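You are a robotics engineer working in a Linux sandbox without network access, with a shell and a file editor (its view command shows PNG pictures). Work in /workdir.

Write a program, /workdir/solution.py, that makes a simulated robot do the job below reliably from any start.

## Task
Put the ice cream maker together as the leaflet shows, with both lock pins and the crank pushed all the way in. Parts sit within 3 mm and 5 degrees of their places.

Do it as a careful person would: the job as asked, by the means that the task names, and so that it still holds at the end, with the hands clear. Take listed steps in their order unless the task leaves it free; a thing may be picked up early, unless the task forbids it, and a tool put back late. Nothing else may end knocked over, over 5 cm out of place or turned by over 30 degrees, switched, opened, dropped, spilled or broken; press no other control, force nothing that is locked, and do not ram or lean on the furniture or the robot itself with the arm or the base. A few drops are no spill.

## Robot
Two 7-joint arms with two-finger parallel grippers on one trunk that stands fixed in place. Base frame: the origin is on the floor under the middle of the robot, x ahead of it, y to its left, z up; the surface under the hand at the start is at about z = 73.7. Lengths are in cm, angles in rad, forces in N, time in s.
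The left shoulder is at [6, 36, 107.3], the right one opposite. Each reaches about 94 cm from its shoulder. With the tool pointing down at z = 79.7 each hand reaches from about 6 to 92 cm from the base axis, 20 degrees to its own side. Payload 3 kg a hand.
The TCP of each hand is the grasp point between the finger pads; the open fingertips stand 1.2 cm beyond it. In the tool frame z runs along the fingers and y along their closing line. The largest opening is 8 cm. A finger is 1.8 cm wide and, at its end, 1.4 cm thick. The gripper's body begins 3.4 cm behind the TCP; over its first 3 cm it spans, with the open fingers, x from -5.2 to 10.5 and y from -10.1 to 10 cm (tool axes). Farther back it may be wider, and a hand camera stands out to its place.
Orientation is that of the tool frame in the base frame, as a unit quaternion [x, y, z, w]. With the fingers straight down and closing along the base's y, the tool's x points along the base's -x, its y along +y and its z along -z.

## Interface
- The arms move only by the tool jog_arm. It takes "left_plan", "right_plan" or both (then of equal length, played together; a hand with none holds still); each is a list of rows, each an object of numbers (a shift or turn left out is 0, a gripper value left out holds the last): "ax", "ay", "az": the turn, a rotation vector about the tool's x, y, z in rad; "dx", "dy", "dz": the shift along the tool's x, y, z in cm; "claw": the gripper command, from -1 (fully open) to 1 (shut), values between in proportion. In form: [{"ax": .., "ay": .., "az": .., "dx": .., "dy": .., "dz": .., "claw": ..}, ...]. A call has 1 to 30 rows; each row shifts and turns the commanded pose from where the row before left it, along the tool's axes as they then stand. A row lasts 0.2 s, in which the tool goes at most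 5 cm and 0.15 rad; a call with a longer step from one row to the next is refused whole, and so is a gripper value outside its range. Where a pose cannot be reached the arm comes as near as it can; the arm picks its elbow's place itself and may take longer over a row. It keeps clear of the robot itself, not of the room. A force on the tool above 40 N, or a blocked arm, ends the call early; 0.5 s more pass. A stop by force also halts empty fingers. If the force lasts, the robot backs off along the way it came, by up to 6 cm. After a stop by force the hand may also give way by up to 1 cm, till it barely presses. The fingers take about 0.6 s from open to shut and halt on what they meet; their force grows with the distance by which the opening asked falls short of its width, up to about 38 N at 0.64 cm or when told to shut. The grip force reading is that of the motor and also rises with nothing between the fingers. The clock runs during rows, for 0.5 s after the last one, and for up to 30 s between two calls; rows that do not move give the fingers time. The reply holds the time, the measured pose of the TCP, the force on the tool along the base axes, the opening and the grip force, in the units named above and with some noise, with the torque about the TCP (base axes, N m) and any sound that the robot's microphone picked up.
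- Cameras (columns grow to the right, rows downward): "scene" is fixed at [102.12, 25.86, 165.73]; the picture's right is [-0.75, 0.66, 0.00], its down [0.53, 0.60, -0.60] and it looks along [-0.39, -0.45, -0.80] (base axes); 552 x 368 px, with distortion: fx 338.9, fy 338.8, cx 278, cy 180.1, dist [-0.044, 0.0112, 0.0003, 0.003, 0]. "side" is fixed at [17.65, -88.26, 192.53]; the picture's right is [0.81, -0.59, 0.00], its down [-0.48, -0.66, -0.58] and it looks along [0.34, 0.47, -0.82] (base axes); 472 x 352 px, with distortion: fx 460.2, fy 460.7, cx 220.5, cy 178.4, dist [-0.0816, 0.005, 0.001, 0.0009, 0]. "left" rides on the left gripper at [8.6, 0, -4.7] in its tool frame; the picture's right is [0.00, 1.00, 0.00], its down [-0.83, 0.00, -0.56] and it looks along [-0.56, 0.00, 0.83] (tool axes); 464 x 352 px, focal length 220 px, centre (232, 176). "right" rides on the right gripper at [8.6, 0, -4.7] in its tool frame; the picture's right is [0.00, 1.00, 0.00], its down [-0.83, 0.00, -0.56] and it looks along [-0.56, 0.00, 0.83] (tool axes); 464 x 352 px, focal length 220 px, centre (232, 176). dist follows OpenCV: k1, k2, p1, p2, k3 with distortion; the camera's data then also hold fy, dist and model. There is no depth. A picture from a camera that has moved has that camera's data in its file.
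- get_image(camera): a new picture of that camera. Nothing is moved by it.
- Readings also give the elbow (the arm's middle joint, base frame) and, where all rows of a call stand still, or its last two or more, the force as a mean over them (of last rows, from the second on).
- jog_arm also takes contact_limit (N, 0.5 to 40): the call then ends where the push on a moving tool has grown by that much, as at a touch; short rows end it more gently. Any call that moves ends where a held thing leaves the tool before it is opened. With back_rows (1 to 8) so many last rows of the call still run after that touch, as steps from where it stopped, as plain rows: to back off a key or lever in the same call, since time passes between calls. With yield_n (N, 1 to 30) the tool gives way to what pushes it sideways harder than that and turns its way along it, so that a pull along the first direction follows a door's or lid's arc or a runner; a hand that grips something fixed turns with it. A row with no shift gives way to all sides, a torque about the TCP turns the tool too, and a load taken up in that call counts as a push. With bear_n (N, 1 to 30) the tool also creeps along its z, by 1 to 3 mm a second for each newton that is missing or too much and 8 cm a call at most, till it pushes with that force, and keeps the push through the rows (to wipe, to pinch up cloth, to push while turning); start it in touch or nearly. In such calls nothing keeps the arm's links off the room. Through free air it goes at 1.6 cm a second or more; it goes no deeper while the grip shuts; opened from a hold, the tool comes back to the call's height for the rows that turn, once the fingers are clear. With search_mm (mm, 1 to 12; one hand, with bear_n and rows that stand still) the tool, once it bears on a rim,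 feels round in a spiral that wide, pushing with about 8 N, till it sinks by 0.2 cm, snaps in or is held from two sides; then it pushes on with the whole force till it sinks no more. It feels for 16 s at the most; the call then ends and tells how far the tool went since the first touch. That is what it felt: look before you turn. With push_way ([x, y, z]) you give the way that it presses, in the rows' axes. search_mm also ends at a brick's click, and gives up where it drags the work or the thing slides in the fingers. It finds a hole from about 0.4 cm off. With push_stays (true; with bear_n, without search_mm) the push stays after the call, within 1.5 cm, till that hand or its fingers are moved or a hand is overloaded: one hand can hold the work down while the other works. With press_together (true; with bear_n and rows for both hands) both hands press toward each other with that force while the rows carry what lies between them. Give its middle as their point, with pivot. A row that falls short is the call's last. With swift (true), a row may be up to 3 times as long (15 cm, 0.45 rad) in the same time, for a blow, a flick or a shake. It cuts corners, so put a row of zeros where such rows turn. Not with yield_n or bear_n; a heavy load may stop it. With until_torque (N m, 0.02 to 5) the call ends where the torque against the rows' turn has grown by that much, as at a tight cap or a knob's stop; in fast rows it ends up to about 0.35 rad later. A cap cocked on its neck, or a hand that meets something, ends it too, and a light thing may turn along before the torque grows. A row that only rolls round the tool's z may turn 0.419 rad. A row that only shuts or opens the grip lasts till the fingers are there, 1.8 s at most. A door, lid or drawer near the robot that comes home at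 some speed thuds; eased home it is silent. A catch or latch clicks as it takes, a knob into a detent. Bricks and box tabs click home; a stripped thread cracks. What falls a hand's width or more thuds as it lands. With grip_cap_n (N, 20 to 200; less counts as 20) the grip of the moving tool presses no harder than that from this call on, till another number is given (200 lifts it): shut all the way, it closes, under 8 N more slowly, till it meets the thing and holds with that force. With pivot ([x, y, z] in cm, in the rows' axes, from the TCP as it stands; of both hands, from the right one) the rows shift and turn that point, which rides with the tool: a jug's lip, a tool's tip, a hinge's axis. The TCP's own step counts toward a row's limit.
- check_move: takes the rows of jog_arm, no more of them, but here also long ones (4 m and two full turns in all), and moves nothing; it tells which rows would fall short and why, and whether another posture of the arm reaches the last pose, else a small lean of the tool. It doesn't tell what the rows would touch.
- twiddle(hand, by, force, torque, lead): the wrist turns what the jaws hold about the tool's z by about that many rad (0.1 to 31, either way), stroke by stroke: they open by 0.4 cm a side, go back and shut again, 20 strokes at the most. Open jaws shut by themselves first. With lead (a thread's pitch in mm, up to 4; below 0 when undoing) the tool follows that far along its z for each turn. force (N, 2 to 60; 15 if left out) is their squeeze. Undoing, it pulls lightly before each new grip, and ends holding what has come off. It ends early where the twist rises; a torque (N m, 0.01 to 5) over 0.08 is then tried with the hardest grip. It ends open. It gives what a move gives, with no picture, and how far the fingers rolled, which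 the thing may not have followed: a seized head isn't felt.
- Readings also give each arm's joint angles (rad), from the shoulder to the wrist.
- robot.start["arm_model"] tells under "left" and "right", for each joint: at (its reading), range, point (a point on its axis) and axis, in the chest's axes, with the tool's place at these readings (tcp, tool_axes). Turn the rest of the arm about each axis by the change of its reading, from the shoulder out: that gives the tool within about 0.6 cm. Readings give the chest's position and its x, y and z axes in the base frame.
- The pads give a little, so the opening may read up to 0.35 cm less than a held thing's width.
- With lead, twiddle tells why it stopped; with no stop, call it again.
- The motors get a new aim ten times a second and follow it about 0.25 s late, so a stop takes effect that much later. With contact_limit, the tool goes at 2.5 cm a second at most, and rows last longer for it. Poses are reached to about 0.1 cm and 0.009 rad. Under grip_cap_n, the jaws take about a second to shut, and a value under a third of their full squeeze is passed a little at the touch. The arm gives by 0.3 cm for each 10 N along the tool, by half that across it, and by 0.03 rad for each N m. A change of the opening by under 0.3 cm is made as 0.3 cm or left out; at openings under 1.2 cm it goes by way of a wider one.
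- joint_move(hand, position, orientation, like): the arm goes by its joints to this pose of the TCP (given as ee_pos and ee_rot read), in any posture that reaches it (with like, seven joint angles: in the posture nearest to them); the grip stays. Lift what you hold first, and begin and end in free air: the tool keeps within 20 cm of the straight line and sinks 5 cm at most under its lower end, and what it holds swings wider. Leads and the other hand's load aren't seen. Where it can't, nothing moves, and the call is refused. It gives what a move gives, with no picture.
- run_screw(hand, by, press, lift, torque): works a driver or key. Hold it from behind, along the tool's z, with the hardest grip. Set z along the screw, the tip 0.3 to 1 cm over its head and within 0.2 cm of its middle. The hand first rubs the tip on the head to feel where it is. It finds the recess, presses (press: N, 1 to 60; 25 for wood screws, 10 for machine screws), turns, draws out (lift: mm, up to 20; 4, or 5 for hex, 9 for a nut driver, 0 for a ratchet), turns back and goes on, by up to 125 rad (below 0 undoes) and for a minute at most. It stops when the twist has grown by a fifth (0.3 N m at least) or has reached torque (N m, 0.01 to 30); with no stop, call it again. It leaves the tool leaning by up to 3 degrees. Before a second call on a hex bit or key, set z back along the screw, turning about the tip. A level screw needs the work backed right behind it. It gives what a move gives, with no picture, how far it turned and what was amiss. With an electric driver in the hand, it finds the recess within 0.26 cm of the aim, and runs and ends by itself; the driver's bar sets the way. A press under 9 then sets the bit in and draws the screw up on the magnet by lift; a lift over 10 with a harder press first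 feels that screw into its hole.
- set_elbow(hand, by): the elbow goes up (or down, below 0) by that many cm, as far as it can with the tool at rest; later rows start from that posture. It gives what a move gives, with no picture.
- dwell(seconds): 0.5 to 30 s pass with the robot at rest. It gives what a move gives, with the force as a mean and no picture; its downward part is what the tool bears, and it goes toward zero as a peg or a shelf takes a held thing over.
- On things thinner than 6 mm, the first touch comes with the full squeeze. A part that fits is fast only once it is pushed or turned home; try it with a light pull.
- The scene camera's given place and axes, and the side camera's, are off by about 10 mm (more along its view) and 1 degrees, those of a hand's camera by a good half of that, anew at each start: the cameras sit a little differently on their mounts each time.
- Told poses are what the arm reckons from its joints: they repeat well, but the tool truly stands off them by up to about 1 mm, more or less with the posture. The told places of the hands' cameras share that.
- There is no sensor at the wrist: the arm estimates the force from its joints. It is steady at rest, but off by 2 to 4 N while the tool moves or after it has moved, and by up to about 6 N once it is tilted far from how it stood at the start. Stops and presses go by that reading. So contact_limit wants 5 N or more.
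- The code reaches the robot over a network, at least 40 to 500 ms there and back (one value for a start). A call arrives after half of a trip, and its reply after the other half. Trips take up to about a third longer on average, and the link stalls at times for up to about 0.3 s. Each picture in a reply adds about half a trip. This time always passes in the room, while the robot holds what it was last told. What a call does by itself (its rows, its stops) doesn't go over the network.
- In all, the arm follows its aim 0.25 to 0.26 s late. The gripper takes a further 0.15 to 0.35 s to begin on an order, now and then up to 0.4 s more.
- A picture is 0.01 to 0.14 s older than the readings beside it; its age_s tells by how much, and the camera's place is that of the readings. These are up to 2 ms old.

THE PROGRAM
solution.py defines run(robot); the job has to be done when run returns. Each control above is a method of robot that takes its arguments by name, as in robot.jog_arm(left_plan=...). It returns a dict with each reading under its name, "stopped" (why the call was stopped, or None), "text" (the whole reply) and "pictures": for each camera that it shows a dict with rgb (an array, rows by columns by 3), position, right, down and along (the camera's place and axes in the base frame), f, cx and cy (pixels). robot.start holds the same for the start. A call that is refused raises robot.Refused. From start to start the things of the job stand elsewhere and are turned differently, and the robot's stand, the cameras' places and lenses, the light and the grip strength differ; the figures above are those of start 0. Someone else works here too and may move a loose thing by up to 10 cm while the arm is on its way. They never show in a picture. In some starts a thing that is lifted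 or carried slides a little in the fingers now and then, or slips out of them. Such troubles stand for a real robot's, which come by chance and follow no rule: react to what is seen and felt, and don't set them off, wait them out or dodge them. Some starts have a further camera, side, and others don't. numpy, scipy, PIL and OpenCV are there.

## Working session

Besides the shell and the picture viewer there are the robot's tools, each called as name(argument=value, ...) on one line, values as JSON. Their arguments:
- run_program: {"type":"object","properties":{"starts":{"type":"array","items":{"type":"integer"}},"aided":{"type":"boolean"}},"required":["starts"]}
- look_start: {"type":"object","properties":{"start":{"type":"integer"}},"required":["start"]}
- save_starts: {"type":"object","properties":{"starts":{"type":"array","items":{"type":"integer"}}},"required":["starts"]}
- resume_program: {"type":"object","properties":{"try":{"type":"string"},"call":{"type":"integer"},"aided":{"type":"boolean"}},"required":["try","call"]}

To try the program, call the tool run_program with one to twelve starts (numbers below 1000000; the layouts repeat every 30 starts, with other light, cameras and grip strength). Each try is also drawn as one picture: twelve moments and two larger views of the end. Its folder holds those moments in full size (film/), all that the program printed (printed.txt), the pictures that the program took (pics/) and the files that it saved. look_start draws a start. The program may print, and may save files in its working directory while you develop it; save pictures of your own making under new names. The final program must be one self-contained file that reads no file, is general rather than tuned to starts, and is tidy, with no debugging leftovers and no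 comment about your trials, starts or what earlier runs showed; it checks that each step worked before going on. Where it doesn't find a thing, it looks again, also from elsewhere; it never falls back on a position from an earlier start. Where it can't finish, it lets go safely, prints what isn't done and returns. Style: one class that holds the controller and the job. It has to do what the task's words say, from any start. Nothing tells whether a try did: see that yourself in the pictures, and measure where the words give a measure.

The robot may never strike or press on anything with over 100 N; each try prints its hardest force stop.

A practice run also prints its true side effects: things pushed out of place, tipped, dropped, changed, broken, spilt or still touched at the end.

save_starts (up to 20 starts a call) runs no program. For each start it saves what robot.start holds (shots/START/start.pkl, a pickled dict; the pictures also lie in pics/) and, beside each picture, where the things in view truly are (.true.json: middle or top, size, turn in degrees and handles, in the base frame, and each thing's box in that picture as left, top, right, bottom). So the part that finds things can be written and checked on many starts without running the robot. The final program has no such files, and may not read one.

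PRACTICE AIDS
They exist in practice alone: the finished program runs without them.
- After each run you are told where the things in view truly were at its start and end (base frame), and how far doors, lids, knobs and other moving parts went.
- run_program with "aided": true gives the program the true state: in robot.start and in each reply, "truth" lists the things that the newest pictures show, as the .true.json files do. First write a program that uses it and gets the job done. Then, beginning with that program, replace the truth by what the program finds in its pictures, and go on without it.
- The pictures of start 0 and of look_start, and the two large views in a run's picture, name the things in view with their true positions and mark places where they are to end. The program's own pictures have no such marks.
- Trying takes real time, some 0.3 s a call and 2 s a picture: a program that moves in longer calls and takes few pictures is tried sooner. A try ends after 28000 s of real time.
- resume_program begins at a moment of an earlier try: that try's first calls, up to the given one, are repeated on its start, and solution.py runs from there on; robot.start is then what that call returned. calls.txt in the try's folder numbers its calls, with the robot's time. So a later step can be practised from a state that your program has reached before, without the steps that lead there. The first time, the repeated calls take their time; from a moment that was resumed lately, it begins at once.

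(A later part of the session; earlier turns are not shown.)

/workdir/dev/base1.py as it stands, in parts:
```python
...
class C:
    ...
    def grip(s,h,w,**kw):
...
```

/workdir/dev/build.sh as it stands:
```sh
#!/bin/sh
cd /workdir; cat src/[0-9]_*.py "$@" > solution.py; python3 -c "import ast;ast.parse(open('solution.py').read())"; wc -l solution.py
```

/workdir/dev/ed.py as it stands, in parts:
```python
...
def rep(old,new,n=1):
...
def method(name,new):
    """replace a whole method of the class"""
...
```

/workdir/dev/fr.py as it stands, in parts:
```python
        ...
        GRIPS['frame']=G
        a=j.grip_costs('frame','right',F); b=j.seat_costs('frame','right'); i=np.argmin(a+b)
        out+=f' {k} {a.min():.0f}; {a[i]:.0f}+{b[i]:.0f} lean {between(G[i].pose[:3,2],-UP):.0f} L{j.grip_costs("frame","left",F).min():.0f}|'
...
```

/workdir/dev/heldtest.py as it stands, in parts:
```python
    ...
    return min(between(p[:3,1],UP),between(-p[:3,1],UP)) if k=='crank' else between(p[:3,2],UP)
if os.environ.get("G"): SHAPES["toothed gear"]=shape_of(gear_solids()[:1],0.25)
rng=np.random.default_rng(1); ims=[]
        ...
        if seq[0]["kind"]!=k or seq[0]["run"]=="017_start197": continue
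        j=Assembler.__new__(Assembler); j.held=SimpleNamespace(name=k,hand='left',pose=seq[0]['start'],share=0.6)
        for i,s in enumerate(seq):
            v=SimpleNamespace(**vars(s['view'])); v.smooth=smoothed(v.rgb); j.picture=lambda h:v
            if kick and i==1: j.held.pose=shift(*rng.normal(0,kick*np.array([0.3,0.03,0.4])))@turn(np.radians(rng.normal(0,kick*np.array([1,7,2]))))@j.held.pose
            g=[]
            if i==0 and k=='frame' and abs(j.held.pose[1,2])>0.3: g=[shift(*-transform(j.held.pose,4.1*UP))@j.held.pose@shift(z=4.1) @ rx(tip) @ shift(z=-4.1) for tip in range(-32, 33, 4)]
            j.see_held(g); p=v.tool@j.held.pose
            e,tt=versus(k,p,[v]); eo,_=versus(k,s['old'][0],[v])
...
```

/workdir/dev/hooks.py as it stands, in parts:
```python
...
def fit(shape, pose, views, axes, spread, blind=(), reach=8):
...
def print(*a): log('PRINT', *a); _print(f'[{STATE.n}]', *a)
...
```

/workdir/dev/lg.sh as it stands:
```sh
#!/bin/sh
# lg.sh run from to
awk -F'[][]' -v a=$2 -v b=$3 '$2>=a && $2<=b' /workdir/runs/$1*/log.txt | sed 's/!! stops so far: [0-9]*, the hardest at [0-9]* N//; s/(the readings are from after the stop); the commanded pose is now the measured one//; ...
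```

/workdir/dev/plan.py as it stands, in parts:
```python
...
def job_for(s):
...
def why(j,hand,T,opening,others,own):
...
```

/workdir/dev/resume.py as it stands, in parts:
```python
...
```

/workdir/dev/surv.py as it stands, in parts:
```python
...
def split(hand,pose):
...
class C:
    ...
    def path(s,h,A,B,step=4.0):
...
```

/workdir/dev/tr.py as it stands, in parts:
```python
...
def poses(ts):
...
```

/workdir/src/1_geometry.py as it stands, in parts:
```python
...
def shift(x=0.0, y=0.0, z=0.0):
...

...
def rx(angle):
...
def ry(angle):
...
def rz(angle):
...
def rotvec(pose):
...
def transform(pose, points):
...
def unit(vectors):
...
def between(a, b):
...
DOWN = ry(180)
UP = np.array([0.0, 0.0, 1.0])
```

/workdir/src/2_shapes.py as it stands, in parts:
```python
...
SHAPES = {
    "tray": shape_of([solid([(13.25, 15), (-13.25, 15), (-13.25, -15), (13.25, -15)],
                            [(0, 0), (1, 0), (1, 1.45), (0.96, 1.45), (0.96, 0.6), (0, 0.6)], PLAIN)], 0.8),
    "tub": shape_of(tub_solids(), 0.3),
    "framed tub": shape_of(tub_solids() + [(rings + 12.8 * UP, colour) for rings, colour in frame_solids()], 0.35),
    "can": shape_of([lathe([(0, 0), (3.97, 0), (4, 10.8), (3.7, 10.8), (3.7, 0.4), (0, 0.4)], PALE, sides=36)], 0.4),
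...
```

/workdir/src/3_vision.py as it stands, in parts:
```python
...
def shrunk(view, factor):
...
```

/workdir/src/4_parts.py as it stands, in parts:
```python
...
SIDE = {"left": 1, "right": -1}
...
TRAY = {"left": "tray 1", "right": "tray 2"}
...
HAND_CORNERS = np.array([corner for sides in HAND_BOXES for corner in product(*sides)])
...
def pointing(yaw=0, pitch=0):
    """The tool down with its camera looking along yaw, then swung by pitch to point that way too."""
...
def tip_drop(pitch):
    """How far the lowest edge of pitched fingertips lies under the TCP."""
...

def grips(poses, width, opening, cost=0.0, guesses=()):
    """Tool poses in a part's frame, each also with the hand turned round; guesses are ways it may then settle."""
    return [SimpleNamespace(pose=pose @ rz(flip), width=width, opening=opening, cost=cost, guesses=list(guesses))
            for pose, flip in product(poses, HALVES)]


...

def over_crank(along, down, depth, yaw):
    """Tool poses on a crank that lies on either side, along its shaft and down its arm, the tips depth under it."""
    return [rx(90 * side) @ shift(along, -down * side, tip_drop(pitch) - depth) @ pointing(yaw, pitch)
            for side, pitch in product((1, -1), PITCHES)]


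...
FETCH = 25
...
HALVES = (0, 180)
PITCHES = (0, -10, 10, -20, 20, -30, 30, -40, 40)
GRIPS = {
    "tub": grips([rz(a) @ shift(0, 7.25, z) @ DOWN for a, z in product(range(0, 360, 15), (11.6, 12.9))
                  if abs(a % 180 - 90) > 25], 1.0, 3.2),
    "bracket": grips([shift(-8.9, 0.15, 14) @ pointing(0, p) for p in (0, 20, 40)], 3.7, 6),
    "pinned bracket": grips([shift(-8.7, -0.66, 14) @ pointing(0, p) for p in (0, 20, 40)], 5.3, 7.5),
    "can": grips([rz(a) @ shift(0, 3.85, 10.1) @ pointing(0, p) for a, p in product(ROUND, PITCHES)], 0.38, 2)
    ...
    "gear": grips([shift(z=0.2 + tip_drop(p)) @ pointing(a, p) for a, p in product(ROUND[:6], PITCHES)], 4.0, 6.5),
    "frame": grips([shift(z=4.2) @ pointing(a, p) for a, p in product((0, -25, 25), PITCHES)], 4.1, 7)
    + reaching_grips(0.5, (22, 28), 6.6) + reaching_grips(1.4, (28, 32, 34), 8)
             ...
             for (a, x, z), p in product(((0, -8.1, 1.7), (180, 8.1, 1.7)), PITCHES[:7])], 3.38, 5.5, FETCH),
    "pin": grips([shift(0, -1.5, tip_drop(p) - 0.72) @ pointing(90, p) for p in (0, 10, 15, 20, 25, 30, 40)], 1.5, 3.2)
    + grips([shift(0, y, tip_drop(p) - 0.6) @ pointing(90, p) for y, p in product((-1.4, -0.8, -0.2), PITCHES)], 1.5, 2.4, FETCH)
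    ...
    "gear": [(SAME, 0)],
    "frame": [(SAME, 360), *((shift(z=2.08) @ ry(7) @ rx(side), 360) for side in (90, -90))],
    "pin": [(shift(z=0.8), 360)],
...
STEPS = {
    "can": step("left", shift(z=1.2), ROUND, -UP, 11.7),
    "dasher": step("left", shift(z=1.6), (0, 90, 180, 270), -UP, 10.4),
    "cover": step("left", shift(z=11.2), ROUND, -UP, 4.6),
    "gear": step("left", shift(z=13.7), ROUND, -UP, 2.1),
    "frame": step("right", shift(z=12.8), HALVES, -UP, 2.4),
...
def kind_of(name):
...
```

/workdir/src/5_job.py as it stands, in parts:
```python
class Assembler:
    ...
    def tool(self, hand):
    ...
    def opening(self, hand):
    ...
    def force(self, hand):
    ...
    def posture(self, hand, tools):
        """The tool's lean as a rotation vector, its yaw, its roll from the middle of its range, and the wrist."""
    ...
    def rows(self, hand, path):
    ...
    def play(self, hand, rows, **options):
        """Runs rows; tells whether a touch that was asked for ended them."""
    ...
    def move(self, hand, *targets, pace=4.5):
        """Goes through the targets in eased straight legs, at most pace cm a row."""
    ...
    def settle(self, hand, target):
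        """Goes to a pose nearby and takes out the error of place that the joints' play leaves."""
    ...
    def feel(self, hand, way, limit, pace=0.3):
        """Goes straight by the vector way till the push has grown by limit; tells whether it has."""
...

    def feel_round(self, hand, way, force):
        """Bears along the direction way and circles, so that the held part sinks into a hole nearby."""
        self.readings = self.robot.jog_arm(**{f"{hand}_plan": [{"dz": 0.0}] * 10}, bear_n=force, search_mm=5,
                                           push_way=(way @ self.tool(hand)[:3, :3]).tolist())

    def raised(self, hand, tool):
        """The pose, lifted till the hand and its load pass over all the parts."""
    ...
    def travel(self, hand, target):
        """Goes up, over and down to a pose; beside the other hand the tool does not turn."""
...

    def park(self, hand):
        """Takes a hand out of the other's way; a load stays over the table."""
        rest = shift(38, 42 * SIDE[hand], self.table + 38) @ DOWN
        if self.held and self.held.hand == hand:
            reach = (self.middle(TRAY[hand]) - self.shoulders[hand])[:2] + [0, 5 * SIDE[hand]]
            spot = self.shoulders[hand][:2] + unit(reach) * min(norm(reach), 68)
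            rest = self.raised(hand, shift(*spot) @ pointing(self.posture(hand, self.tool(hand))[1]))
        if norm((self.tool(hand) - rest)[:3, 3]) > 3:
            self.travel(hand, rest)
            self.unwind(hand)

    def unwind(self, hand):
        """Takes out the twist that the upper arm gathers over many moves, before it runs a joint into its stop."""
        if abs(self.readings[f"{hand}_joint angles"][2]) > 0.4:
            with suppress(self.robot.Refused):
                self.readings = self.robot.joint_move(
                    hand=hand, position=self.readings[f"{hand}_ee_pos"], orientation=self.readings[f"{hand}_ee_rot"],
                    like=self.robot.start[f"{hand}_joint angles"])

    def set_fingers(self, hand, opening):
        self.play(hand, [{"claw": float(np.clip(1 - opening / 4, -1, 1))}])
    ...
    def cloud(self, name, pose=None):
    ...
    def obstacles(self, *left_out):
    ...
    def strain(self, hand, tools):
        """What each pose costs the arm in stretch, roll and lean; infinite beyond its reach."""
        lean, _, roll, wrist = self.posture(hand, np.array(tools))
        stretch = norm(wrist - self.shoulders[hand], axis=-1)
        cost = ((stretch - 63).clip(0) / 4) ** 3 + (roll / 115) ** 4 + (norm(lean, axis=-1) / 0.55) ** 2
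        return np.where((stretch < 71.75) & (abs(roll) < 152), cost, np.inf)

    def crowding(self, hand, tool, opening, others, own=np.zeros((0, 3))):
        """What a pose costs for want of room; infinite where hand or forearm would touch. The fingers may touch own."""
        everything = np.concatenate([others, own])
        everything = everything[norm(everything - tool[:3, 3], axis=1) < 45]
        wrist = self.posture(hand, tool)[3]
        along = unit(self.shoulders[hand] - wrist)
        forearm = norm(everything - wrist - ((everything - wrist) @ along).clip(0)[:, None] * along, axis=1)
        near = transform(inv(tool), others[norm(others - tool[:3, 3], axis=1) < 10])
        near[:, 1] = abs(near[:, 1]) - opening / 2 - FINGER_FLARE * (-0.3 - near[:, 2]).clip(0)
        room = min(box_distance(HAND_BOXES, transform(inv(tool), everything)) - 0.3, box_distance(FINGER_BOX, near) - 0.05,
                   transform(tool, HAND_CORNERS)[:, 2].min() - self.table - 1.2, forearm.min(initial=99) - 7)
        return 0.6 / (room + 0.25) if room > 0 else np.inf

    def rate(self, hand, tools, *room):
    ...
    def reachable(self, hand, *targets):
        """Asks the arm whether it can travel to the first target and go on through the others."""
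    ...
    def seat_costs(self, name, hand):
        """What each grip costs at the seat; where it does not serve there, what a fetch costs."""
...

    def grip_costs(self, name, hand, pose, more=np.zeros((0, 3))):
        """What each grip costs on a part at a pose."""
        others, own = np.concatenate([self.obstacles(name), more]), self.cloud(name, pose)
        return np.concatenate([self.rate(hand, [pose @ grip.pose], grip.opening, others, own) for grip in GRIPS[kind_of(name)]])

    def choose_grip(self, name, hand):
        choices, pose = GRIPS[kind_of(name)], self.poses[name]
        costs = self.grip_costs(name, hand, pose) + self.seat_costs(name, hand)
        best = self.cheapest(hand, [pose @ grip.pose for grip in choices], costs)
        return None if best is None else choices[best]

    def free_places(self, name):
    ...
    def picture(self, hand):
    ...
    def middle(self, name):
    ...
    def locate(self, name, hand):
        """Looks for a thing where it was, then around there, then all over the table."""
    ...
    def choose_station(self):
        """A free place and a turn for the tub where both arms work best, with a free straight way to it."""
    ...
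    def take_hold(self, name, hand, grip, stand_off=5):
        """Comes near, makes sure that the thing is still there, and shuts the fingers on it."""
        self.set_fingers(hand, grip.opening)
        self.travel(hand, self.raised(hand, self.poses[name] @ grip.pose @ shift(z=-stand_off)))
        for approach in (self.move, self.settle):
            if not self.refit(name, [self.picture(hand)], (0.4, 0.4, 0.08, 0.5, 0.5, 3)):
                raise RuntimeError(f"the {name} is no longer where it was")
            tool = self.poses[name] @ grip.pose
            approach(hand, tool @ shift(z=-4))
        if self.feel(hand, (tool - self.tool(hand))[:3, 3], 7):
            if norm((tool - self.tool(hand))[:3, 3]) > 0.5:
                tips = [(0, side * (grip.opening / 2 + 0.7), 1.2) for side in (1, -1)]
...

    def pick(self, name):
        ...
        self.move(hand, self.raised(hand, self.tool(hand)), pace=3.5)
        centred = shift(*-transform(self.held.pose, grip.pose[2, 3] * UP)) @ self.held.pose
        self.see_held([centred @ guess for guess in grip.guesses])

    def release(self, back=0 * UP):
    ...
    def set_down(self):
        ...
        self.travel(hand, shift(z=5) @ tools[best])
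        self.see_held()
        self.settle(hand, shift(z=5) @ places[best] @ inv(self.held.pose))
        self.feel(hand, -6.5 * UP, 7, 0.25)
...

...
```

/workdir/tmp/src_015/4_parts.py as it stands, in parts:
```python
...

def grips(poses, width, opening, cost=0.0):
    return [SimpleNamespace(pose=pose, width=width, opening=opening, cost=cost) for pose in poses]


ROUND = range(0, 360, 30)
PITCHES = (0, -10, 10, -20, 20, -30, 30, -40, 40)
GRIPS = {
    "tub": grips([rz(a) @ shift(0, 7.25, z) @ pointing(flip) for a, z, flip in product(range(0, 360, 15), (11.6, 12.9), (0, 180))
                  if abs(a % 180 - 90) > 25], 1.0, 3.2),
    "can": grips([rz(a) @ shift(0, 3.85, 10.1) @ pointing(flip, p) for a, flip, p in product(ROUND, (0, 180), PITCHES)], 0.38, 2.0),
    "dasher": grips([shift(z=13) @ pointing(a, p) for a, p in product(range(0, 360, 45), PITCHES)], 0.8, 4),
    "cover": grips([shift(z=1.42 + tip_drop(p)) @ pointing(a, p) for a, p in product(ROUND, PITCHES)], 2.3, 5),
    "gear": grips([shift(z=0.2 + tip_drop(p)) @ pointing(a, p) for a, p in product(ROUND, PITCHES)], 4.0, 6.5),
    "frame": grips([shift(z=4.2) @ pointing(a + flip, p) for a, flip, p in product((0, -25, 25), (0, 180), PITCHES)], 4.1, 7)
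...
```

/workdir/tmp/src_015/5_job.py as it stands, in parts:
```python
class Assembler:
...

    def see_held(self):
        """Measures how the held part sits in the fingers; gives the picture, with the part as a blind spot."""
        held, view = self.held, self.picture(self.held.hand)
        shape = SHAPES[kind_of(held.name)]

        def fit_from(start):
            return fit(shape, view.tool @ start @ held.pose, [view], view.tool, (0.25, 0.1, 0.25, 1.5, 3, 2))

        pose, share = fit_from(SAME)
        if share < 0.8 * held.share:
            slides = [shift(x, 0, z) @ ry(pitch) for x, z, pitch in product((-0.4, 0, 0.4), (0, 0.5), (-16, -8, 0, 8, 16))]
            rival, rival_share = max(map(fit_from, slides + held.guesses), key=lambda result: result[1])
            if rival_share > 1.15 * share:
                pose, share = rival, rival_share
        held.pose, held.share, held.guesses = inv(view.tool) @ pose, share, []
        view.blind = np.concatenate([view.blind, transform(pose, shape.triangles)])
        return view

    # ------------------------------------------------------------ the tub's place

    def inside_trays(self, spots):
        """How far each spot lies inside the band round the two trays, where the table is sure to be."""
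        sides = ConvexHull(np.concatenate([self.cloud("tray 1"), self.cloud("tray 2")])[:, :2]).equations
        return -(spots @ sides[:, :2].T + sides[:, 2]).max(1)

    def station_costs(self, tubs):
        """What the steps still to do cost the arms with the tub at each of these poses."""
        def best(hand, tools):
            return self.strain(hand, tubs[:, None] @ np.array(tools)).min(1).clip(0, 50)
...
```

View /workdir/tmp/a.png

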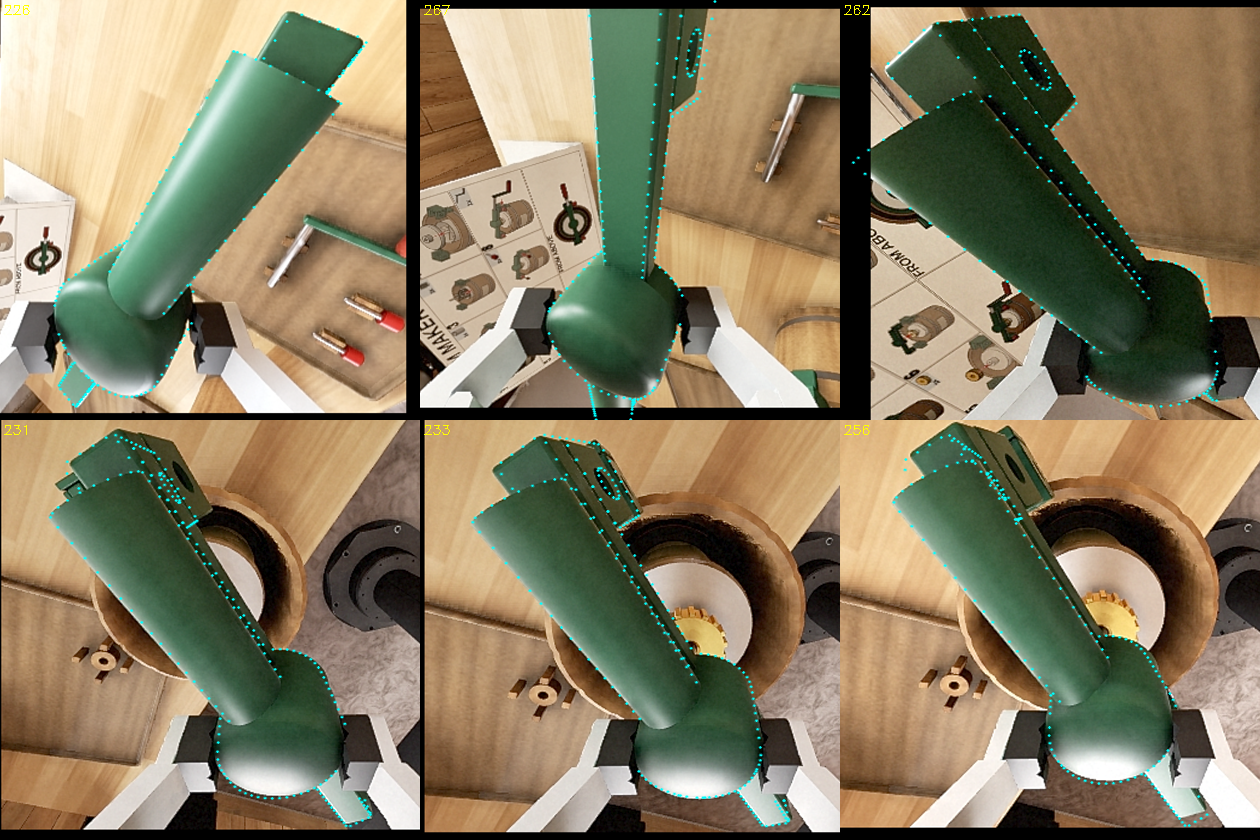

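```bash
cd /workdir; cp -r src tmp/src_028; cat > tmp/e.py <<'E'
import sys,re; sys.path.insert(0,'dev')
from ed import *
s=open('src/4_parts.py').read()
a=s.index('def grips('); b=s.index('def over_crank')
s=s[:a]+'''def grips(poses, width, opening, cost=0.0):
    """Tool poses in a part's frame, each also with the hand turned round."""
    return [SimpleNamespace(pose=pose @ rz(flip), width=width, opening=opening, cost=cost)
            for pose, flip in product(poses, HALVES)]


def across_frame(x, z, aside, depth, leans, pitches=(0,)):
    """Tool poses that lean to either side round a line along the frame, the tips depth past it."""
    return [shift(x, 0, z) @ rx(side * lean) @ shift(0, -side * aside, tip_drop(pitch) - depth) @ pointing(0, pitch)
            for side, lean, pitch in product((1, -1), leans, pitches)]


'''+s[b:]
a=s.index('    "frame": grips('); b=s.index('    "pin": grips(')
s=s[:a]+'''    "frame": grips([shift(z=3.4) @ pointing(a, p) for a, p in product((0, -20, 20, -32, 32), PITCHES)], 4.1, 6.5)
    + grips(across_frame(-5.2, 2.9, 0, 1.2, (0,), PITCHES)[:len(PITCHES)], 1.4, 4, 7)
    + grips(across_frame(3.6, 4.4, 0.1, 0.8, (15, 25, 30, 35)) + across_frame(6, 4.4, 0.1, 0.8, (15, 35)), 2.2, 4.4, 8)
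    + grips(across_frame(-5.2, 2.9, 0, 0.7, (90,), (0, -15, 15, -30, 30)), 1.0, 2.6, FETCH)
    + grips(across_frame(5.2, 4.4, 0.55, 1.2, (70, 80, 90), (0, -15, 15, -30, 30)), 3.1, 4.4, FETCH)
    + grips([rz(side) @ shift(0, -1.4, 4.1) @ rx(lean) @ pointing(spin)
             for side, lean, spin in product(HALVES, (32, 34), (0, -22, 22))], 4.4, 8, FETCH + 10),
'''+s[b:]
open('src/4_parts.py','w').write(s)
rep('''*((shift(z=2.08) @ ry(7) @ rx(side), 360) for side in (90, -90))]''','''*((shift(z=z) @ rx(side * tilt), 360) for side in (1, -1) for z, tilt in ((0.66, 70), (2.08, 90)))]''')
rep('''        centred = shift(*-transform(self.held.pose, grip.pose[2, 3] * UP)) @ self.held.pose
        self.see_held([centred @ guess for guess in grip.guesses])
''','''        self.see_held()
''')
method('see_held','''
    def see_held(self):
        """Measures how the held part sits in the fingers; gives the picture, with the part as a blind spot."""
        held, view = self.held, self.picture(self.held.hand)
        shape = SHAPES[kind_of(held.name)]

        def best_fit(starts, factors=(1,)):
            fits = [(view.tool @ start, 0) for start in starts]
            for factor in factors:
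                spread = np.multiply((0.2, 0.1, 0.25, 1.5, 3, 2), factor ** 0.7)
                least = 0.93 * max(share for _, share in fits) * (factor == 1)
                fits = [fit(shape, pose, [shrunk(view, factor)], view.tool, spread) for pose, share in fits if share >= least]
            return max(fits, key=lambda result: result[1])

        pose, share = best_fit([held.pose])
        rival, rolled = (pose, share), held.name == "frame" and abs(self.opening(held.hand) - held.width) > 0.12
        if shape.radius < 3.5:
            # A wide search for the tilt of a small part would go astray.
            rival = best_fit([shift(x, 0, z) @ held.pose for x, z in product((-0.3, 0, 0.3), (-0.2, 0.2, 0.5))])
        elif share < 0.85 * held.share or rolled:
            turns = [*map(ry, range(-20, 21, 10)), *map(rx, (-24, -16, -8, 8, 16, 24) * rolled)]
            rival = best_fit([shift(z=z) @ turned @ held.pose for z, turned in product((-0.2, 0.4), turns)], (4, 2, 1))
        if rival[1] > 1.1 * share:
            pose, share = rival
        held.pose, held.share = inv(view.tool) @ pose, share
        view.blind = np.concatenate([view.blind, transform(pose, shape.triangles)])
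        return view
''')
E
python3 tmp/e.py; cd dev; python3 - <<'E'
s=open('heldtest.py').read()
s=s.replace("pose=seq[0]['start'],share=0.6)","pose=seq[0]['start'],share=0.6,width=4.1 if k=='frame' else seq[0]['w'])").replace("j.picture=lambda h:v","j.picture=lambda h:v; j.opening=lambda h:s['w']")
s='\n'.join(l for l in s.split('\n') if not l.strip().startswith(("g=[]","if i==0 and k=='frame'","if os.environ")))
s=s.replace("j.see_held(g)","j.see_held()")
open('heldtest.py','w').write(s)
E
python3 heldtest.py frame,can,dasher,cover,crank
```

```text
frame 167 med [0.15 0.13 1.08 0.85 0.5  0.54] p95 [ 0.54  0.53 18.66 13.35] >.45 [11 12] 58s ['015/185:211 0.86 3 s0.32', '016/181:226 1.24 4 s0.17', '016/181:229 0.85 22 s0.24', '016/185:210 1.02 14 s0.19', '016/185:213 0.91 14 s0.14', '016/185:215 0.99 15 s0.16', '016/185:217 0.67 13 s0.17', '027/227:267 0.52 7 s0.55', '027/227:270 0.54 7 s0.57', '027/230:239 0.62 20 s0.26']
can 144 med [0.08 0.08 0.26 0.27 0.66 0.66] p95 [0.15 0.15 0.7  0.66] >.45 [0 0] 3s []
dasher 140 med [0.1  0.1  0.3  0.3  0.59 0.59] p95 [0.16 0.16 0.73 0.73] >.45 [0 0] 4s []
cover 140 med [0.08 0.08 0.25 0.25 0.56 0.56] p95 [0.15 0.15 0.56 0.56] >.45 [0 0] 9s []
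crank 112 med [0.2  0.17 0.53 0.49 0.45 0.45] p95 [0.46 0.47 3.33 2.74] >.45 [7 8] 14s ['015/189:396 0.47 1 s0.42', '024/193:433 0.59 0 s0.38', '027/226:382 0.46 2 s0.43', '027/226:384 0.57 2 s0.42', '028/229:370 0.47 0 s0.43', '028/229:372 0.54 2 s0.39', '028/229:374 0.46 2 s0.40', '028/229:377 0.47 1 s0.39']
```

```bash
cd /workdir; grep ATTEMPT runs/027_start230/log.txt | sed -n 4,6p; cat > tmp/x.py <<'E'
ONLY=[]
def first(job):
    job.locate('frame','right'); F=job.poses['frame']; job.set_fingers('right',4.4)
    for lean in (35,37,39,41,43):
        G=grips(across_frame(3.6,4.4,0.1,0.8,(lean,)),2.2,4.4)
        T=min((F@g.pose for g in G),key=lambda T:norm(job.posture('right',T)[3]-job.shoulders['right'])+abs(job.posture('right',T)[2])/100)
        ok=job.reachable('right',T)
        print(lean,ok,'stretch',norm(job.posture('right',T)[3]-job.shoulders['right']).round(2),'low',(transform(T,HAND_CORNERS)[:,2].min()-job.table).round(2))
        if ok:
            job.travel('right',T@shift(z=-3)); job.settle('right',T@shift(z=-3))
            hit=job.feel('right',(T-job.tool('right'))[:3,3],6)
            print(' hit',hit,(job.tool('right')-T)[:3,3],job.force('right'),np.degrees(rotvec(inv(T)@job.tool('right'))))
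            job.robot.get_image(camera='scene'); job.picture('right')
            job.move('right',T@shift(z=-3))
E
python3 dev/resume.py 027_start230 187 tmp/x.py
```

```text
[155] ATTEMPT gear t=315.8
[187] ATTEMPT frame t=365.3
[223] ATTEMPT frame t=437.6
1552 solution.py
```

resume_program(try="027_start230", call=187, aided=true)

```text
start 230: the program ran to its end; ended at 439 s after 49 calls; force stops 0; side effects: none; picture: runs/029_start230/film.png
truly, at the start (base frame, cm): ice cream tub middle [83.5, 16.2, 82.2], turned 123.0 degrees; cream can middle [60.7, 46.8, 80.6], turned 68.0 degrees; dasher middle [70.5, 37.4, 82.3], turned -55.0 degrees; can cover middle [71.8, 56.0, 76.5], turned -137.0 degrees; drive gear middle [82.4, 45.7, 75.8], turned -55.0 degrees; gear frame middle [93.5, -16.3, 77.9], turned -81.0 degrees; lock pin middle [71.7, -7.7, 76.0], turned -71.0 degrees; lock pin middle [73.6, -13.4, 76.0], turned -71.0 degrees; hand crank middle [79.8, -16.3, 76.2], turned -71.0 degrees; can tray middle [73.0, 47.0, 76.0], turned -55.0 degrees; gear tray middle [82.7, -12.9, 75.4], turned -71.0 degrees
truly, at the end (base frame, cm): ice cream tub middle [67.4, 12.8, 82.2], turned -41.0 degrees; cream can middle [67.4, 12.9, 81.2], turned 60.0 degrees; dasher middle [67.4, 12.8, 83.3], turned -131.0 degrees; can cover middle [67.4, 12.8, 87.1], turned -114.0 degrees; drive gear middle [67.4, 12.7, 88.9], turned -95.0 degrees; gear frame middle [93.5, -16.3, 77.9], turned -81.0 degrees; lock pin middle [71.7, -7.7, 76.0], turned -71.0 degrees; lock pin middle [73.6, -13.4, 76.0], turned -71.0 degrees; hand crank middle [79.8, -16.3, 76.2], turned -71.0 degrees
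[194] 35 True stretch 72.01 low 1.85
[199]  hit False [-0.2  -0.06 -0.  ] [ 0.4  0.2 -1.2] [-0.09  0.22  0.21]
[203] 37 True stretch 71.75 low 1.48
[206]  hit False [-0.08 -0.02  0.03] [ 0.9 -0.8 -0.9] [-0.12 -0.09  0.13]
[210] 39 True stretch 71.53 low 1.11
[213]  hit False [-0.01 -0.08 -0.01] [ 0.8 -1.1 -1.3] [0.02 0.05 0.33]
[217] 41 True stretch 71.34 low 0.75
[220]  hit False [-0.05 -0.01 -0.08] [ 0.2  0.2 -1.4] [-0.25 -0.14 -0.04]
[224] 43 True stretch 71.18 low 0.39
[229]  hit False [ 0.04 -0.02 -0.02] [ 0.4  0.5 -0.5] [-0.07 -0.18  0.13]
cpu 0 pics 7 done 4 MB 154
```

```bash
cd /workdir; cat > tmp/e.py <<'E'
import sys,re; sys.path.insert(0,'dev')
from ed import *
rep('''(0, -15, 15, -30, 30)), 3.1, 4.4, FETCH)
    + grips([rz(side) @ shift(0, -1.4, 4.1) @ rx(lean) @ pointing(spin)
             for side, lean, spin in product(HALVES, (32, 34), (0, -22, 22))], 4.4, 8, FETCH + 10),
''','''PITCHES[:7]), 3.1, 4.4, FETCH),
''')
rep("(90,), (0, -15, 15, -30, 30))","(90,), PITCHES[:7])")
rep("across_frame(3.6, 4.4, 0.1, 0.8, (15, 25, 30, 35)) + across_frame(6, 4.4, 0.1, 0.8, (15, 35))","across_frame(3.6, 4.4, 0.1, 0.85, (25, 30, 35, 37, 39)) + across_frame(6, 4.4, 0.1, 0.85, (15, 30))")
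rep("grips(across_frame(-5.2, 2.9, 0, 1.2, (0,), PITCHES)[:len(PITCHES)], 1.4, 4, 7)","grips([shift(-5.2, 0, 2.9) @ pointing(0, p) for p in PITCHES], 1.4, 4, 7)")
rep("min() - self.table - 1.2,","min() - self.table - 0.9,")
method('grip_costs','''
    def grip_costs(self, name, hand, pose, more=np.zeros((0, 3))):
        """What each grip costs on a part at a pose; infinite where a fingertip would go under what the part lies on."""
        others, own, costs = np.concatenate([self.obstacles(name), more]), self.cloud(name, pose), []
        for grip in GRIPS[kind_of(name)]:
            tool = pose @ grip.pose
            lowest = tool[2, 3] - abs(tool[2, :3]) @ (0.9, grip.opening / 2 + 1.3, 1.2)
            costs.extend(self.rate(hand, [tool], grip.opening, others, own)
                         if lowest > min(own[:, 2].min(), self.table + 0.6) - 0.25 else [np.inf])
        return np.array(costs)
''')
method('unwind','''
    def unwind(self, hand):
        """Takes out the twist that the upper arm gathers over many moves, before it runs a joint into its stop."""
        if abs(self.readings[f"{hand}_joint angles"][2]) > 0.4:
            with suppress(self.robot.Refused):
                self.readings = self.robot.joint_move(
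                    hand=hand, position=self.readings[f"{hand}_ee_pos"], orientation=self.readings[f"{hand}_ee_rot"],
                    like=self.robot.start[f"{hand}_joint angles"])
''')
method('park','''
    def park(self, hand):
        """Takes a hand out of the other's way; a load stays over the table."""
        rest, loaded = shift(38, 42 * SIDE[hand], self.table + 38) @ DOWN, self.held and self.held.hand == hand
        if loaded:
            reach = (self.middle(TRAY[hand]) - self.shoulders[hand])[:2] + [0, 5 * SIDE[hand]]
            spot = self.shoulders[hand][:2] + unit(reach) * min(norm(reach), 68)
            rest = self.raised(hand, shift(*spot) @ pointing(self.posture(hand, self.tool(hand))[1]))
        if norm((self.tool(hand) - rest)[:3, 3]) > 3:
            self.travel(hand, rest)
            if not loaded:
                self.unwind(hand)
''')
E
python3 tmp/e.py; sh dev/lg.sh 028_start235 228 246 230; cd dev; python3 plan.py 1 5 6 10 11 17 18 20 23
```

```text
[228] . r locate>look_at>travel>move 19 t 461.2 [ 57.28 -36.83 96.21] F [-2. 1. -1.] w 5.1 0.0 j 0.6 
[230] . r locate>look_at>travel>move 13 t 464.9 [ 57.08 -39.29 96.08] F [ 0. -0. 1.] w 5.1 0.1 j 0.6 
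[231] refit ok pin n=1 v=2 share 0.52 moved 0.08 err [-0.02 0.01 0.05] yaw 1.9 tilt 1.6/0
[232] grip pin 1 right [ 0. -1.5 0.62] lean [ -2. -11. 0.] roll -53 strain 0.2
[233] . r pick>take_hold>set_fingers 1 t 468.0 [ 57.08 -39.29 96.08] F [-0. -0. 1.] w 3.19 0.0 j 0.6 
[234] . r pick>take_hold>travel>move 12 t 471.1 [ 56.42 -37.62 96.11] F [-2. -0. 0.] w 3.19 0.1 j 0.6 
[235] refit ok pin n=1 v=1 share 0.53 moved 0.01 err [-0.02 0. 0.04] yaw 1.9 tilt 1.6/0
[236] . r pick>take_hold>move 6 t 473.6 [ 56.59 -37.68 79.09] F [-1. -1. -1.] w 3.19 0.1 j 0.2 
[237] refit ok pin n=1 v=1 share 0.56 moved 0.02 err [-0.04 -0.01 0.03] yaw 0.9 tilt 1.6/0
[238] . r pick>take_hold>settle>move 1 t 475.0 [ 56.62 -37.61 79.13] F [ 0. -1. -0.] w 3.19 0.2 j 0.2 
[239] . r pick>take_hold>feel 14 t 478.8 [ 57.46 -37.74 75.19] F [-2. -0. 0.] w 3.21 0.1 j 0.1 {'cl': 7} !! stopped in row 14 (right hand): the force on the tool passed its limit at 40 N 
[240] . r pick>take_hold>move 1 t 479.8 [ 57.43 -37.74 75.3 ] F [-2. -2. -0.] w 3.19 0.0 j 0.1 
[241] . r pick>take_hold>set_fingers 1 t 481.3 [ 57.43 -37.74 75.3 ] F [-2. -2. -0.] w 1.46 41.7 j 0.1 
[242] . r pick>move 5 t 483.1 [ 57.41 -37.76 78.35] F [-1. 0. -3.] w 1.46 42.0 j 0.2 
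[243] . r pick>move 8 t 485.4 [ 57.41 -37.69 96.15] F [-0. -1. -1.] w 1.46 42.6 j 0.7 
[244] held pin n=10 v=1 share 0.43 moved 0.11 err [ 0.18 0. -0.11] yaw 0.9 tilt 0.8/0 inhand [-1.31 -0.02 1.05] short 25.8 askew 71
[244] SEAT
[246] . r push_in>brace>park>travel>move 9 t 488.9 [ 67.97 -47.6 96.5 ] F [-1. -1. 0.] w 1.46 42.2 j 0.6 
1 [81.3 16.5]->[66.3 10.5] -40 max 3.9@1 | can:0/0/1 das:0/0/0 cov:0/0/1 gea:0/0/0 fra:30/11/1 pin:10/0/4 pin:10/0/3 cra:20/0/3 15s
5 [70.5 29.1]->[57.  27.6] -70 max 22.8@0 | can:0/0/1 das:0/0/0 cov:0/0/1 gea:0/0/0 fra:30/2/1 pin:10/0/4 pin:25/1/7 cra:10/0/3 13s
6 [76.8 13.8]->[61.8 12.3] -40 max 1.4@9 | can:0/0/1 das:0/0/0 cov:0/0/1 gea:10/0/1 fra:20/2/3 pin:10/0/3 pin:10/0/3 cra:10/0/2 16s
10 [79.3 14.1]->[62.8  8.1] -40 max 1.5@9 | can:0/0/1 das:0/0/0 cov:10/0/1 gea:10/0/1 fra:10/4/2 pin:10/0/4 pin:10/0/3 cra:10/0/2 16s
11 [77.6 18.4]->[62.6 13.9] -40 max 1.8@1 | can:0/0/1 das:0/0/0 cov:10/0/1 gea:0/0/0 fra:30/4/19 pin:10/0/3 pin:10/0/3 cra:10/0/2 15s
17 [81.4  8. ]->[67.9  8. ] -40 max 5.1@1 | can:0/0/1 das:0/0/0 cov:10/0/1 gea:10/0/1 fra:30/10/17 pin:10/0/6 pin:10/0/3 cra:20/0/3 13s
18 [78.3 28.2]->[61.8 22.2] -70 max 16.2@0 | can:0/0/1 das:0/0/0 cov:10/0/1 gea:0/0/0 fra:30/3/1 pin:10/0/4 pin:20/0/6 cra:10/0/3 14s
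20 [83.5 16.2]->[67.  13.2] -50 max 8.6@6 | can:0/0/1 das:0/0/0 cov:0/0/1 gea:10/1/1 frame:NONE pin:10/0/6 pin:10/0/4 cra:20/1/3 14s
23 [75.8 15.5]->[60.8 14. ] -40 max 1.4@13 | can:0/0/1 das:0/0/0 cov:0/0/1 gea:0/0/0 fra:10/4/3 pin:10/0/3 pin:10/0/3 cra:10/0/2 16s
```

```bash
cd /workdir/dev; cat > fr.py <<'E'
from plan import *
for s in map(int,sys.argv[1:]):
    j=job_for(s); g=j.choose_station(); j.poses['tub']=g
    for n in list(STEPS)[:4]: j.poses[n]=g@STEPS[n].seat; j.done.append(n)
    F=j.poses['frame']; a=j.grip_costs('frame','right',F); b=j.seat_costs('frame','right'); G=GRIPS['frame']; print(s,F[:3,3],j.table)
    st=np.array([j.strain('right',F@g.pose) for g in G])
    for i in np.argsort(st+b)[:5]:
        g=G[i]; print(g.pose[:3,3],round(between(g.pose[:3,2],-UP)),f'{a[i]:.1f} {b[i]:.1f}',why(j,'right',F@g.pose,4.4,j.obstacles('frame'),j.cloud('frame')))
E
python3 fr.py 20 11 17
```

```text
20 [ 93.5 -16.3  73.7] 73.7
[ 5.2  -0.41  3.96] 71 inf 25.0 strain 14.5 roll 31 stretch 71.4 boxes [0.  0.6 3.9 4.  0.2] fing 0.00 fore 10 low -4.8
[ 5.2  -0.41  3.96] 71 inf 25.0 strain 14.7 roll 59 stretch 71.5 boxes [0.  2.4 4.4 3.4 1.4] fing 0.00 fore 10 low -4.8
[ 5.2  -0.46  3.98] 73 inf 25.0 strain 15.2 roll 66 stretch 71.6 boxes [0.  2.3 4.2 3.4 1.4] fing 0.00 fore 10 low -5.0
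[ 5.2  -0.46  3.98] 73 inf 25.0 strain 15.3 roll 23 stretch 71.6 boxes [0.  0.  3.6 3.7 0. ] fing 0.00 fore 10 low -5.0
[ 5.2  -0.41  3.96] 71 inf 25.0 strain 15.8 roll -121 stretch 71.5 boxes [0.  2.3 2.7 3.5 0. ] fing 0.00 fore 10 low -4.8
11 [ 90.1 -16.6  73.7] 73.7
[6.   0.26 4.65] 30 4.5 25.0 strain 3.9 roll -77 stretch 68.6 boxes [1.1 2.9 5.3 5.9 7.8] fing 4.02 fore 19 low 2.5
[6.   0.26 4.65] 30 5.0 25.0 strain 4.4 roll 103 stretch 68.6 boxes [1.1 3.7 3.  5.  9.6] fing 4.02 fore 19 low 2.5
[0.  0.  3.4] 40 inf 25.0 strain 5.4 roll -43 stretch 69.2 boxes [0.  1.3 2.2 2.1 4.9] fing 0.43 fore 11 low 0.0
[0.  0.  3.4] 40 inf 25.0 strain 5.6 roll -55 stretch 69.3 boxes [0.  1.3 0.  0.8 4.5] fing 0.48 fore 11 low 0.0
[5.2  0.41 3.96] 71 inf 25.0 strain 5.6 roll 89 stretch 65.0 boxes [0.  1.  3.5 3.8 0.4] fing 2.50 fore 10 low -4.8
17 [ 89.6 -21.1  75.1] 74.5
[0.  0.  3.4] 40 inf 17.6 strain 7.7 roll 4 stretch 70.3 boxes [0.7 1.6 1.6 3.1 5.9] fing 2.24 fore 15 low 0.6
[0.  0.  3.4] 30 10.8 16.9 strain 9.9 roll 4 stretch 71.3 boxes [0.7 1.7 2.3 3.8 7.2] fing 2.14 fore 17 low 2.6
[3.6  0.28 4.63] 35 3.8 24.7 strain 3.4 roll 33 stretch 68.2 boxes [1.8 3.7 3.8 4.9 9.4] fing 2.25 fore 16 low 2.2
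[3.6  0.29 4.62] 37 3.8 24.9 strain 3.3 roll 33 stretch 67.9 boxes [1.6 3.7 3.8 4.9 9. ] fing 2.16 fore 15 low 1.8
[3.6  0.3  4.61] 39 3.9 25.0 strain 3.2 roll 33 stretch 67.7 boxes [1.4 3.7 3.8 4.9 8.6] fing 2.00 fore 14 low 1.4
```

```bash
cd /workdir; cat > tmp/e.py <<'E'
import sys,re; sys.path.insert(0,'dev')
from ed import *
rep("stretch < 71.75","stretch < 71.85")
rep('''    def feel_round(self''','''    def creep(self, hand, target):
        """Goes to the place of a pose nearby, ever more slowly; tells whether it met something."""
        way = (target - self.tool(hand))[:3, 3]
        path = [shift(*way * (1 - k ** 2)) @ self.tool(hand) for k in np.linspace(0.93, 0, 15)]
        return self.play(hand, self.rows(hand, path), contact_limit=7)

    def feel_round(self''')
rep("if self.feel(hand, (tool - self.tool(hand))[:3, 3], 7):","if self.creep(hand, tool):",2)
E
python3 tmp/e.py; echo "ONLY=['frame']" > tmp/x.py; python3 dev/resume.py 027_start230 187 tmp/x.py
```

```text
1549 solution.py
```

resume_program(try="027_start230", call=187, aided=true)

```text
start 230: the program ran to its end; ended at 433 s after 36 calls; force stops 0; side effects: none; picture: runs/030_start230/film.png
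truly, at the start (base frame, cm): ice cream tub middle [83.5, 16.2, 82.2], turned 123.0 degrees; cream can middle [60.7, 46.8, 80.6], turned 68.0 degrees; dasher middle [70.5, 37.4, 82.3], turned -55.0 degrees; can cover middle [71.8, 56.0, 76.5], turned -137.0 degrees; drive gear middle [82.4, 45.7, 75.8], turned -55.0 degrees; gear frame middle [93.5, -16.3, 77.9], turned -81.0 degrees; lock pin middle [71.7, -7.7, 76.0], turned -71.0 degrees; lock pin middle [73.6, -13.4, 76.0], turned -71.0 degrees; hand crank middle [79.8, -16.3, 76.2], turned -71.0 degrees; can tray middle [73.0, 47.0, 76.0], turned -55.0 degrees; gear tray middle [82.7, -12.9, 75.4], turned -71.0 degrees
truly, at the end (base frame, cm): ice cream tub middle [67.4, 12.8, 82.2], turned -41.0 degrees; cream can middle [67.4, 12.9, 81.2], turned 60.0 degrees; dasher middle [67.4, 12.8, 83.3], turned -131.0 degrees; can cover middle [67.4, 12.8, 87.1], turned -114.0 degrees; drive gear middle [67.4, 12.7, 88.9], turned -95.0 degrees; gear frame middle [67.4, 12.8, 90.3], turned -41.0 degrees; lock pin middle [71.7, -7.7, 76.0], turned -71.0 degrees; lock pin middle [73.6, -13.4, 76.0], turned -71.0 degrees; hand crank middle [79.8, -16.3, 76.2], turned -71.0 degrees
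cpu 3 pics 10 done 5 MB 266
```

```bash
cd /workdir; sh dev/lg.sh 030_start230 187 330 200 | grep -E "held|set_fingers|feel|creep|release|grip|SETDOWN|INSPECT|PRINT"; python3 dev/resume.py 028_start228 274 tmp/x.py
```

```text
[193] grip frame right [ 3.6 -0.29 4.62] lean [ 8. -35. 0.] roll 43 strain 12.1
[194] . r pick>take_hold>set_fingers 1 t 379.4 [ 80.41 -26.35 98.72] F [-0. -1. -2.] w 4.4 0.2 j 0.6 
[200] . r pick>take_hold>creep 15 t 390.4 [ 93.65 -19.91 79.47] F [ 2. -1. 0.] w 4.4 0.0 j 0.5 {'cl': 7} 
[201] . r pick>take_hold>set_fingers 1 t 392.1 [ 93.76 -19.93 79.83] F [-1. 0. 3.] w 1.87 35.1 j 0.5 
[204] held frame n=26 v=1 share 0.45 moved 1.11 err [ 0.71 0.44 -0.85] yaw -3.6 tilt 10.4/13 inhand [-3.63 1.58 4.98] short 9.0 askew 13
[207] held frame n=1 v=1 share 0.48 moved 0.07 err [ 0.01 0.15 -0.11] yaw -0.5 tilt 0.3/1 inhand [-3.61 1.6 4.92] short 9.5 askew 0
[209] held frame n=1 v=1 share 0.51 moved 0.09 err [-0.01 0.13 -0.11] yaw -0.6 tilt 0.1/1 inhand [-3.62 1.6 4.83] short 6.4 askew 0
[211] held frame n=1 v=1 share 0.51 moved 0.24 err [-0.01 -0.06 0. ] yaw -0.5 tilt 1.7/0 inhand [-3.5 1.78 4.75] short 3.4 askew 2
[214] . r lower_in>feel 19 t 412.7 [69.8 10.18 92.48] F [ 0. -1. -2.] w 1.87 34.8 j 0.8 {'cl': 9} !! stopped in row 19 (right hand): the force on the tool changed by as much as was asked; the commande
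[214] release short -0.02
[215] . r lower_in>release>set_fingers 1 t 414.1 [69.8 10.19 92.49] F [ 1. -1. 1.] w 2.87 0.1 j 0.8 
[216] . r lower_in>release>move 5 t 415.7 [68.76 8.97 96.1 ] F [ 1. 0. -2.] w 2.87 0.1 j 0.8 
[220] INSPECT frame True [0. 0.09 1.08] [-0.08 0.07 0. ]
1549 solution.py
```

resume_program(try="028_start228", call=274, aided=true)

```text
start 228: the program ran to its end; ended at 636 s after 59 calls; force stops 0; side effects: none; picture: runs/031_start228/film.png
truly, at the start (base frame, cm): ice cream tub middle [78.3, 28.2, 81.2], turned -90.0 degrees; cream can middle [58.5, 60.6, 79.6], turned -53.0 degrees; dasher middle [61.2, 49.5, 81.3], turned -86.0 degrees; can cover middle [77.1, 61.0, 75.4], turned 20.0 degrees; drive gear middle [75.7, 50.5, 74.8], turned -86.0 degrees; gear frame middle [83.8, -2.3, 77.1], turned -77.0 degrees; lock pin middle [65.2, 2.2, 75.0], turned -77.0 degrees; lock pin middle [66.5, -3.7, 75.0], turned -77.0 degrees; hand crank middle [72.3, -7.3, 75.2], turned -77.0 degrees; gear tray middle [75.5, -4.2, 74.3], turned -77.0 degrees
truly, at the end (base frame, cm): ice cream tub middle [62.2, 19.2, 81.2], turned -62.0 degrees; cream can middle [62.2, 19.3, 80.2], turned -82.0 degrees; dasher middle [62.2, 19.2, 82.3], turned -151.0 degrees; can cover middle [62.2, 19.3, 86.0], turned -41.0 degrees; drive gear middle [62.3, 19.1, 87.9], turned -88.0 degrees; gear frame middle [62.2, 19.3, 89.3], turned -63.0 degrees; lock pin middle [65.2, 2.2, 75.0], turned -77.0 degrees; lock pin middle [66.5, -3.7, 75.0], turned -77.0 degrees; hand crank middle [72.5, -7.2, 75.2], turned -78.0 degrees
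cpu 27 pics 16 done 5 MB 278
```

```bash
cd /workdir; sh dev/lg.sh 031_start228 187 430 200 | grep -E "held|set_fingers|feel|creep|release|grip|SETDOWN|INSPECT|PRINT|HAND" | head -50
```

```text
[283] grip frame right [5.2 0.19 3.88] lean [ 0. -1. 0.] roll 43 strain 4.7
[284] . r pick>take_hold>set_fingers 1 t 528.2 [70.87 -1.06 96.47] F [-1. 0. 1.] w 4.4 0.1 j 0.3 
[290] . r pick>take_hold>creep 15 t 538.1 [75.87 -1.06 76.68] F [-0. 0. 0.] w 4.4 0.0 j 0.4 {'cl': 7} 
[291] . r pick>take_hold>set_fingers 1 t 539.6 [75.85 -1.07 76.68] F [-1. -0. 0.] w 3.04 44.4 j 0.4 
[294] held frame n=1 v=1 share 0.54 moved 0.18 err [ 0.1 -0.08 0.1 ] yaw 0.6 tilt 69.7/70 inhand [-5.1 -3.53 1.6 ] short 9.7 askew 70
[294] HANDOVER
[297] held frame n=1 v=1 share 0.48 moved 0.37 err [0.01 0.01 0.03] yaw -0.4 tilt 42.2/43 inhand [-4.98 -3.49 1.95] short 22.6 askew 42
[298] . l hand_over>take_hold>set_fingers 1 t 564.9 [ 38.03 42.06 111.3 ] F [-0. -1. 1.] w 6.48 0.1 j 0.0 
[305] . l hand_over>take_hold>creep 15 t 581.4 [ 65.98 22.45 111.44] F [ 0. -1. 3.] w 6.48 0.0 j -1.5 {'cl': 7} 
[306] . l hand_over>take_hold>set_fingers 1 t 583.3 [ 66.01 22.45 111.43] F [-0. -2. 2.] w 4.12 43.9 j -1.5 
[306] release short 22.61
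[307] . r hand_over>release>set_fingers 1 t 584.2 [ 62.39 19.23 109.61] F [ 0. -1. 2.] w 4.04 0.1 j 0.7 
[308] . r hand_over>release>move 4 t 585.6 [ 62.69 16.38 112.44] F [0. 1. 2.] w 4.04 0.0 j 0.8 
[312] held frame n=1 v=1 share 0.54 moved 0.15 err [-0.03 -0.08 -0.05] yaw 0.2 tilt 42.5/42 inhand [ 1.57 -0.02 3.03] short 22.5 askew 42
[312] HANDOVER True
[315] held frame n=1 v=1 share 0.51 moved 0.10 err [ 0.08 -0.03 -0.12] yaw 0.2 tilt 0.3/0 inhand [1.64 0.05 3.01] short 8.0 askew 0
[317] held frame n=1 v=1 share 0.51 moved 0.02 err [ 0.05 0.01 -0.03] yaw 0.9 tilt 0.2/0 inhand [1.63 0.07 3.02] short 7.8 askew 0
[319] held frame n=1 v=1 share 0.47 moved 0.04 err [ 0.11 0. -0.07] yaw 0.4 tilt 0.1/0 inhand [1.59 0.07 3.01] short 3.3 askew 0
[322] . l lower_in>feel 19 t 609.2 [62.11 19.35 90.79] F [-4. 1. 0.] w 4.1 43.4 j -1.0 {'cl': 9} !! stopped in row 13 (left hand): the force on the tool changed by as much as was asked; the commanded 
[323] . l <lambda>>lower_in>feel_round 10 t 614.4 [62.18 19.31 89.73] F [-2. -2. 3.] w 4.12 44.5 j -1.0 {'bear_n': 12, 'search_mm': 5, 'push_way': [0.4895370298162157, 0.015492994359094348, 0.87184486
[323] release short 0.09
[324] . l lower_in>release>set_fingers 1 t 616.1 [62.18 19.31 89.63] F [-0. -2. 2.] w 5.12 0.0 j -1.0 
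[325] . l lower_in>release>move 5 t 617.7 [60.79 20.66 93.14] F [-0. -2. -0.] w 5.12 0.0 j -1.1 
[329] INSPECT frame True [0.05 0.1 1.18] [-0.1 -0.11 0.05]
```

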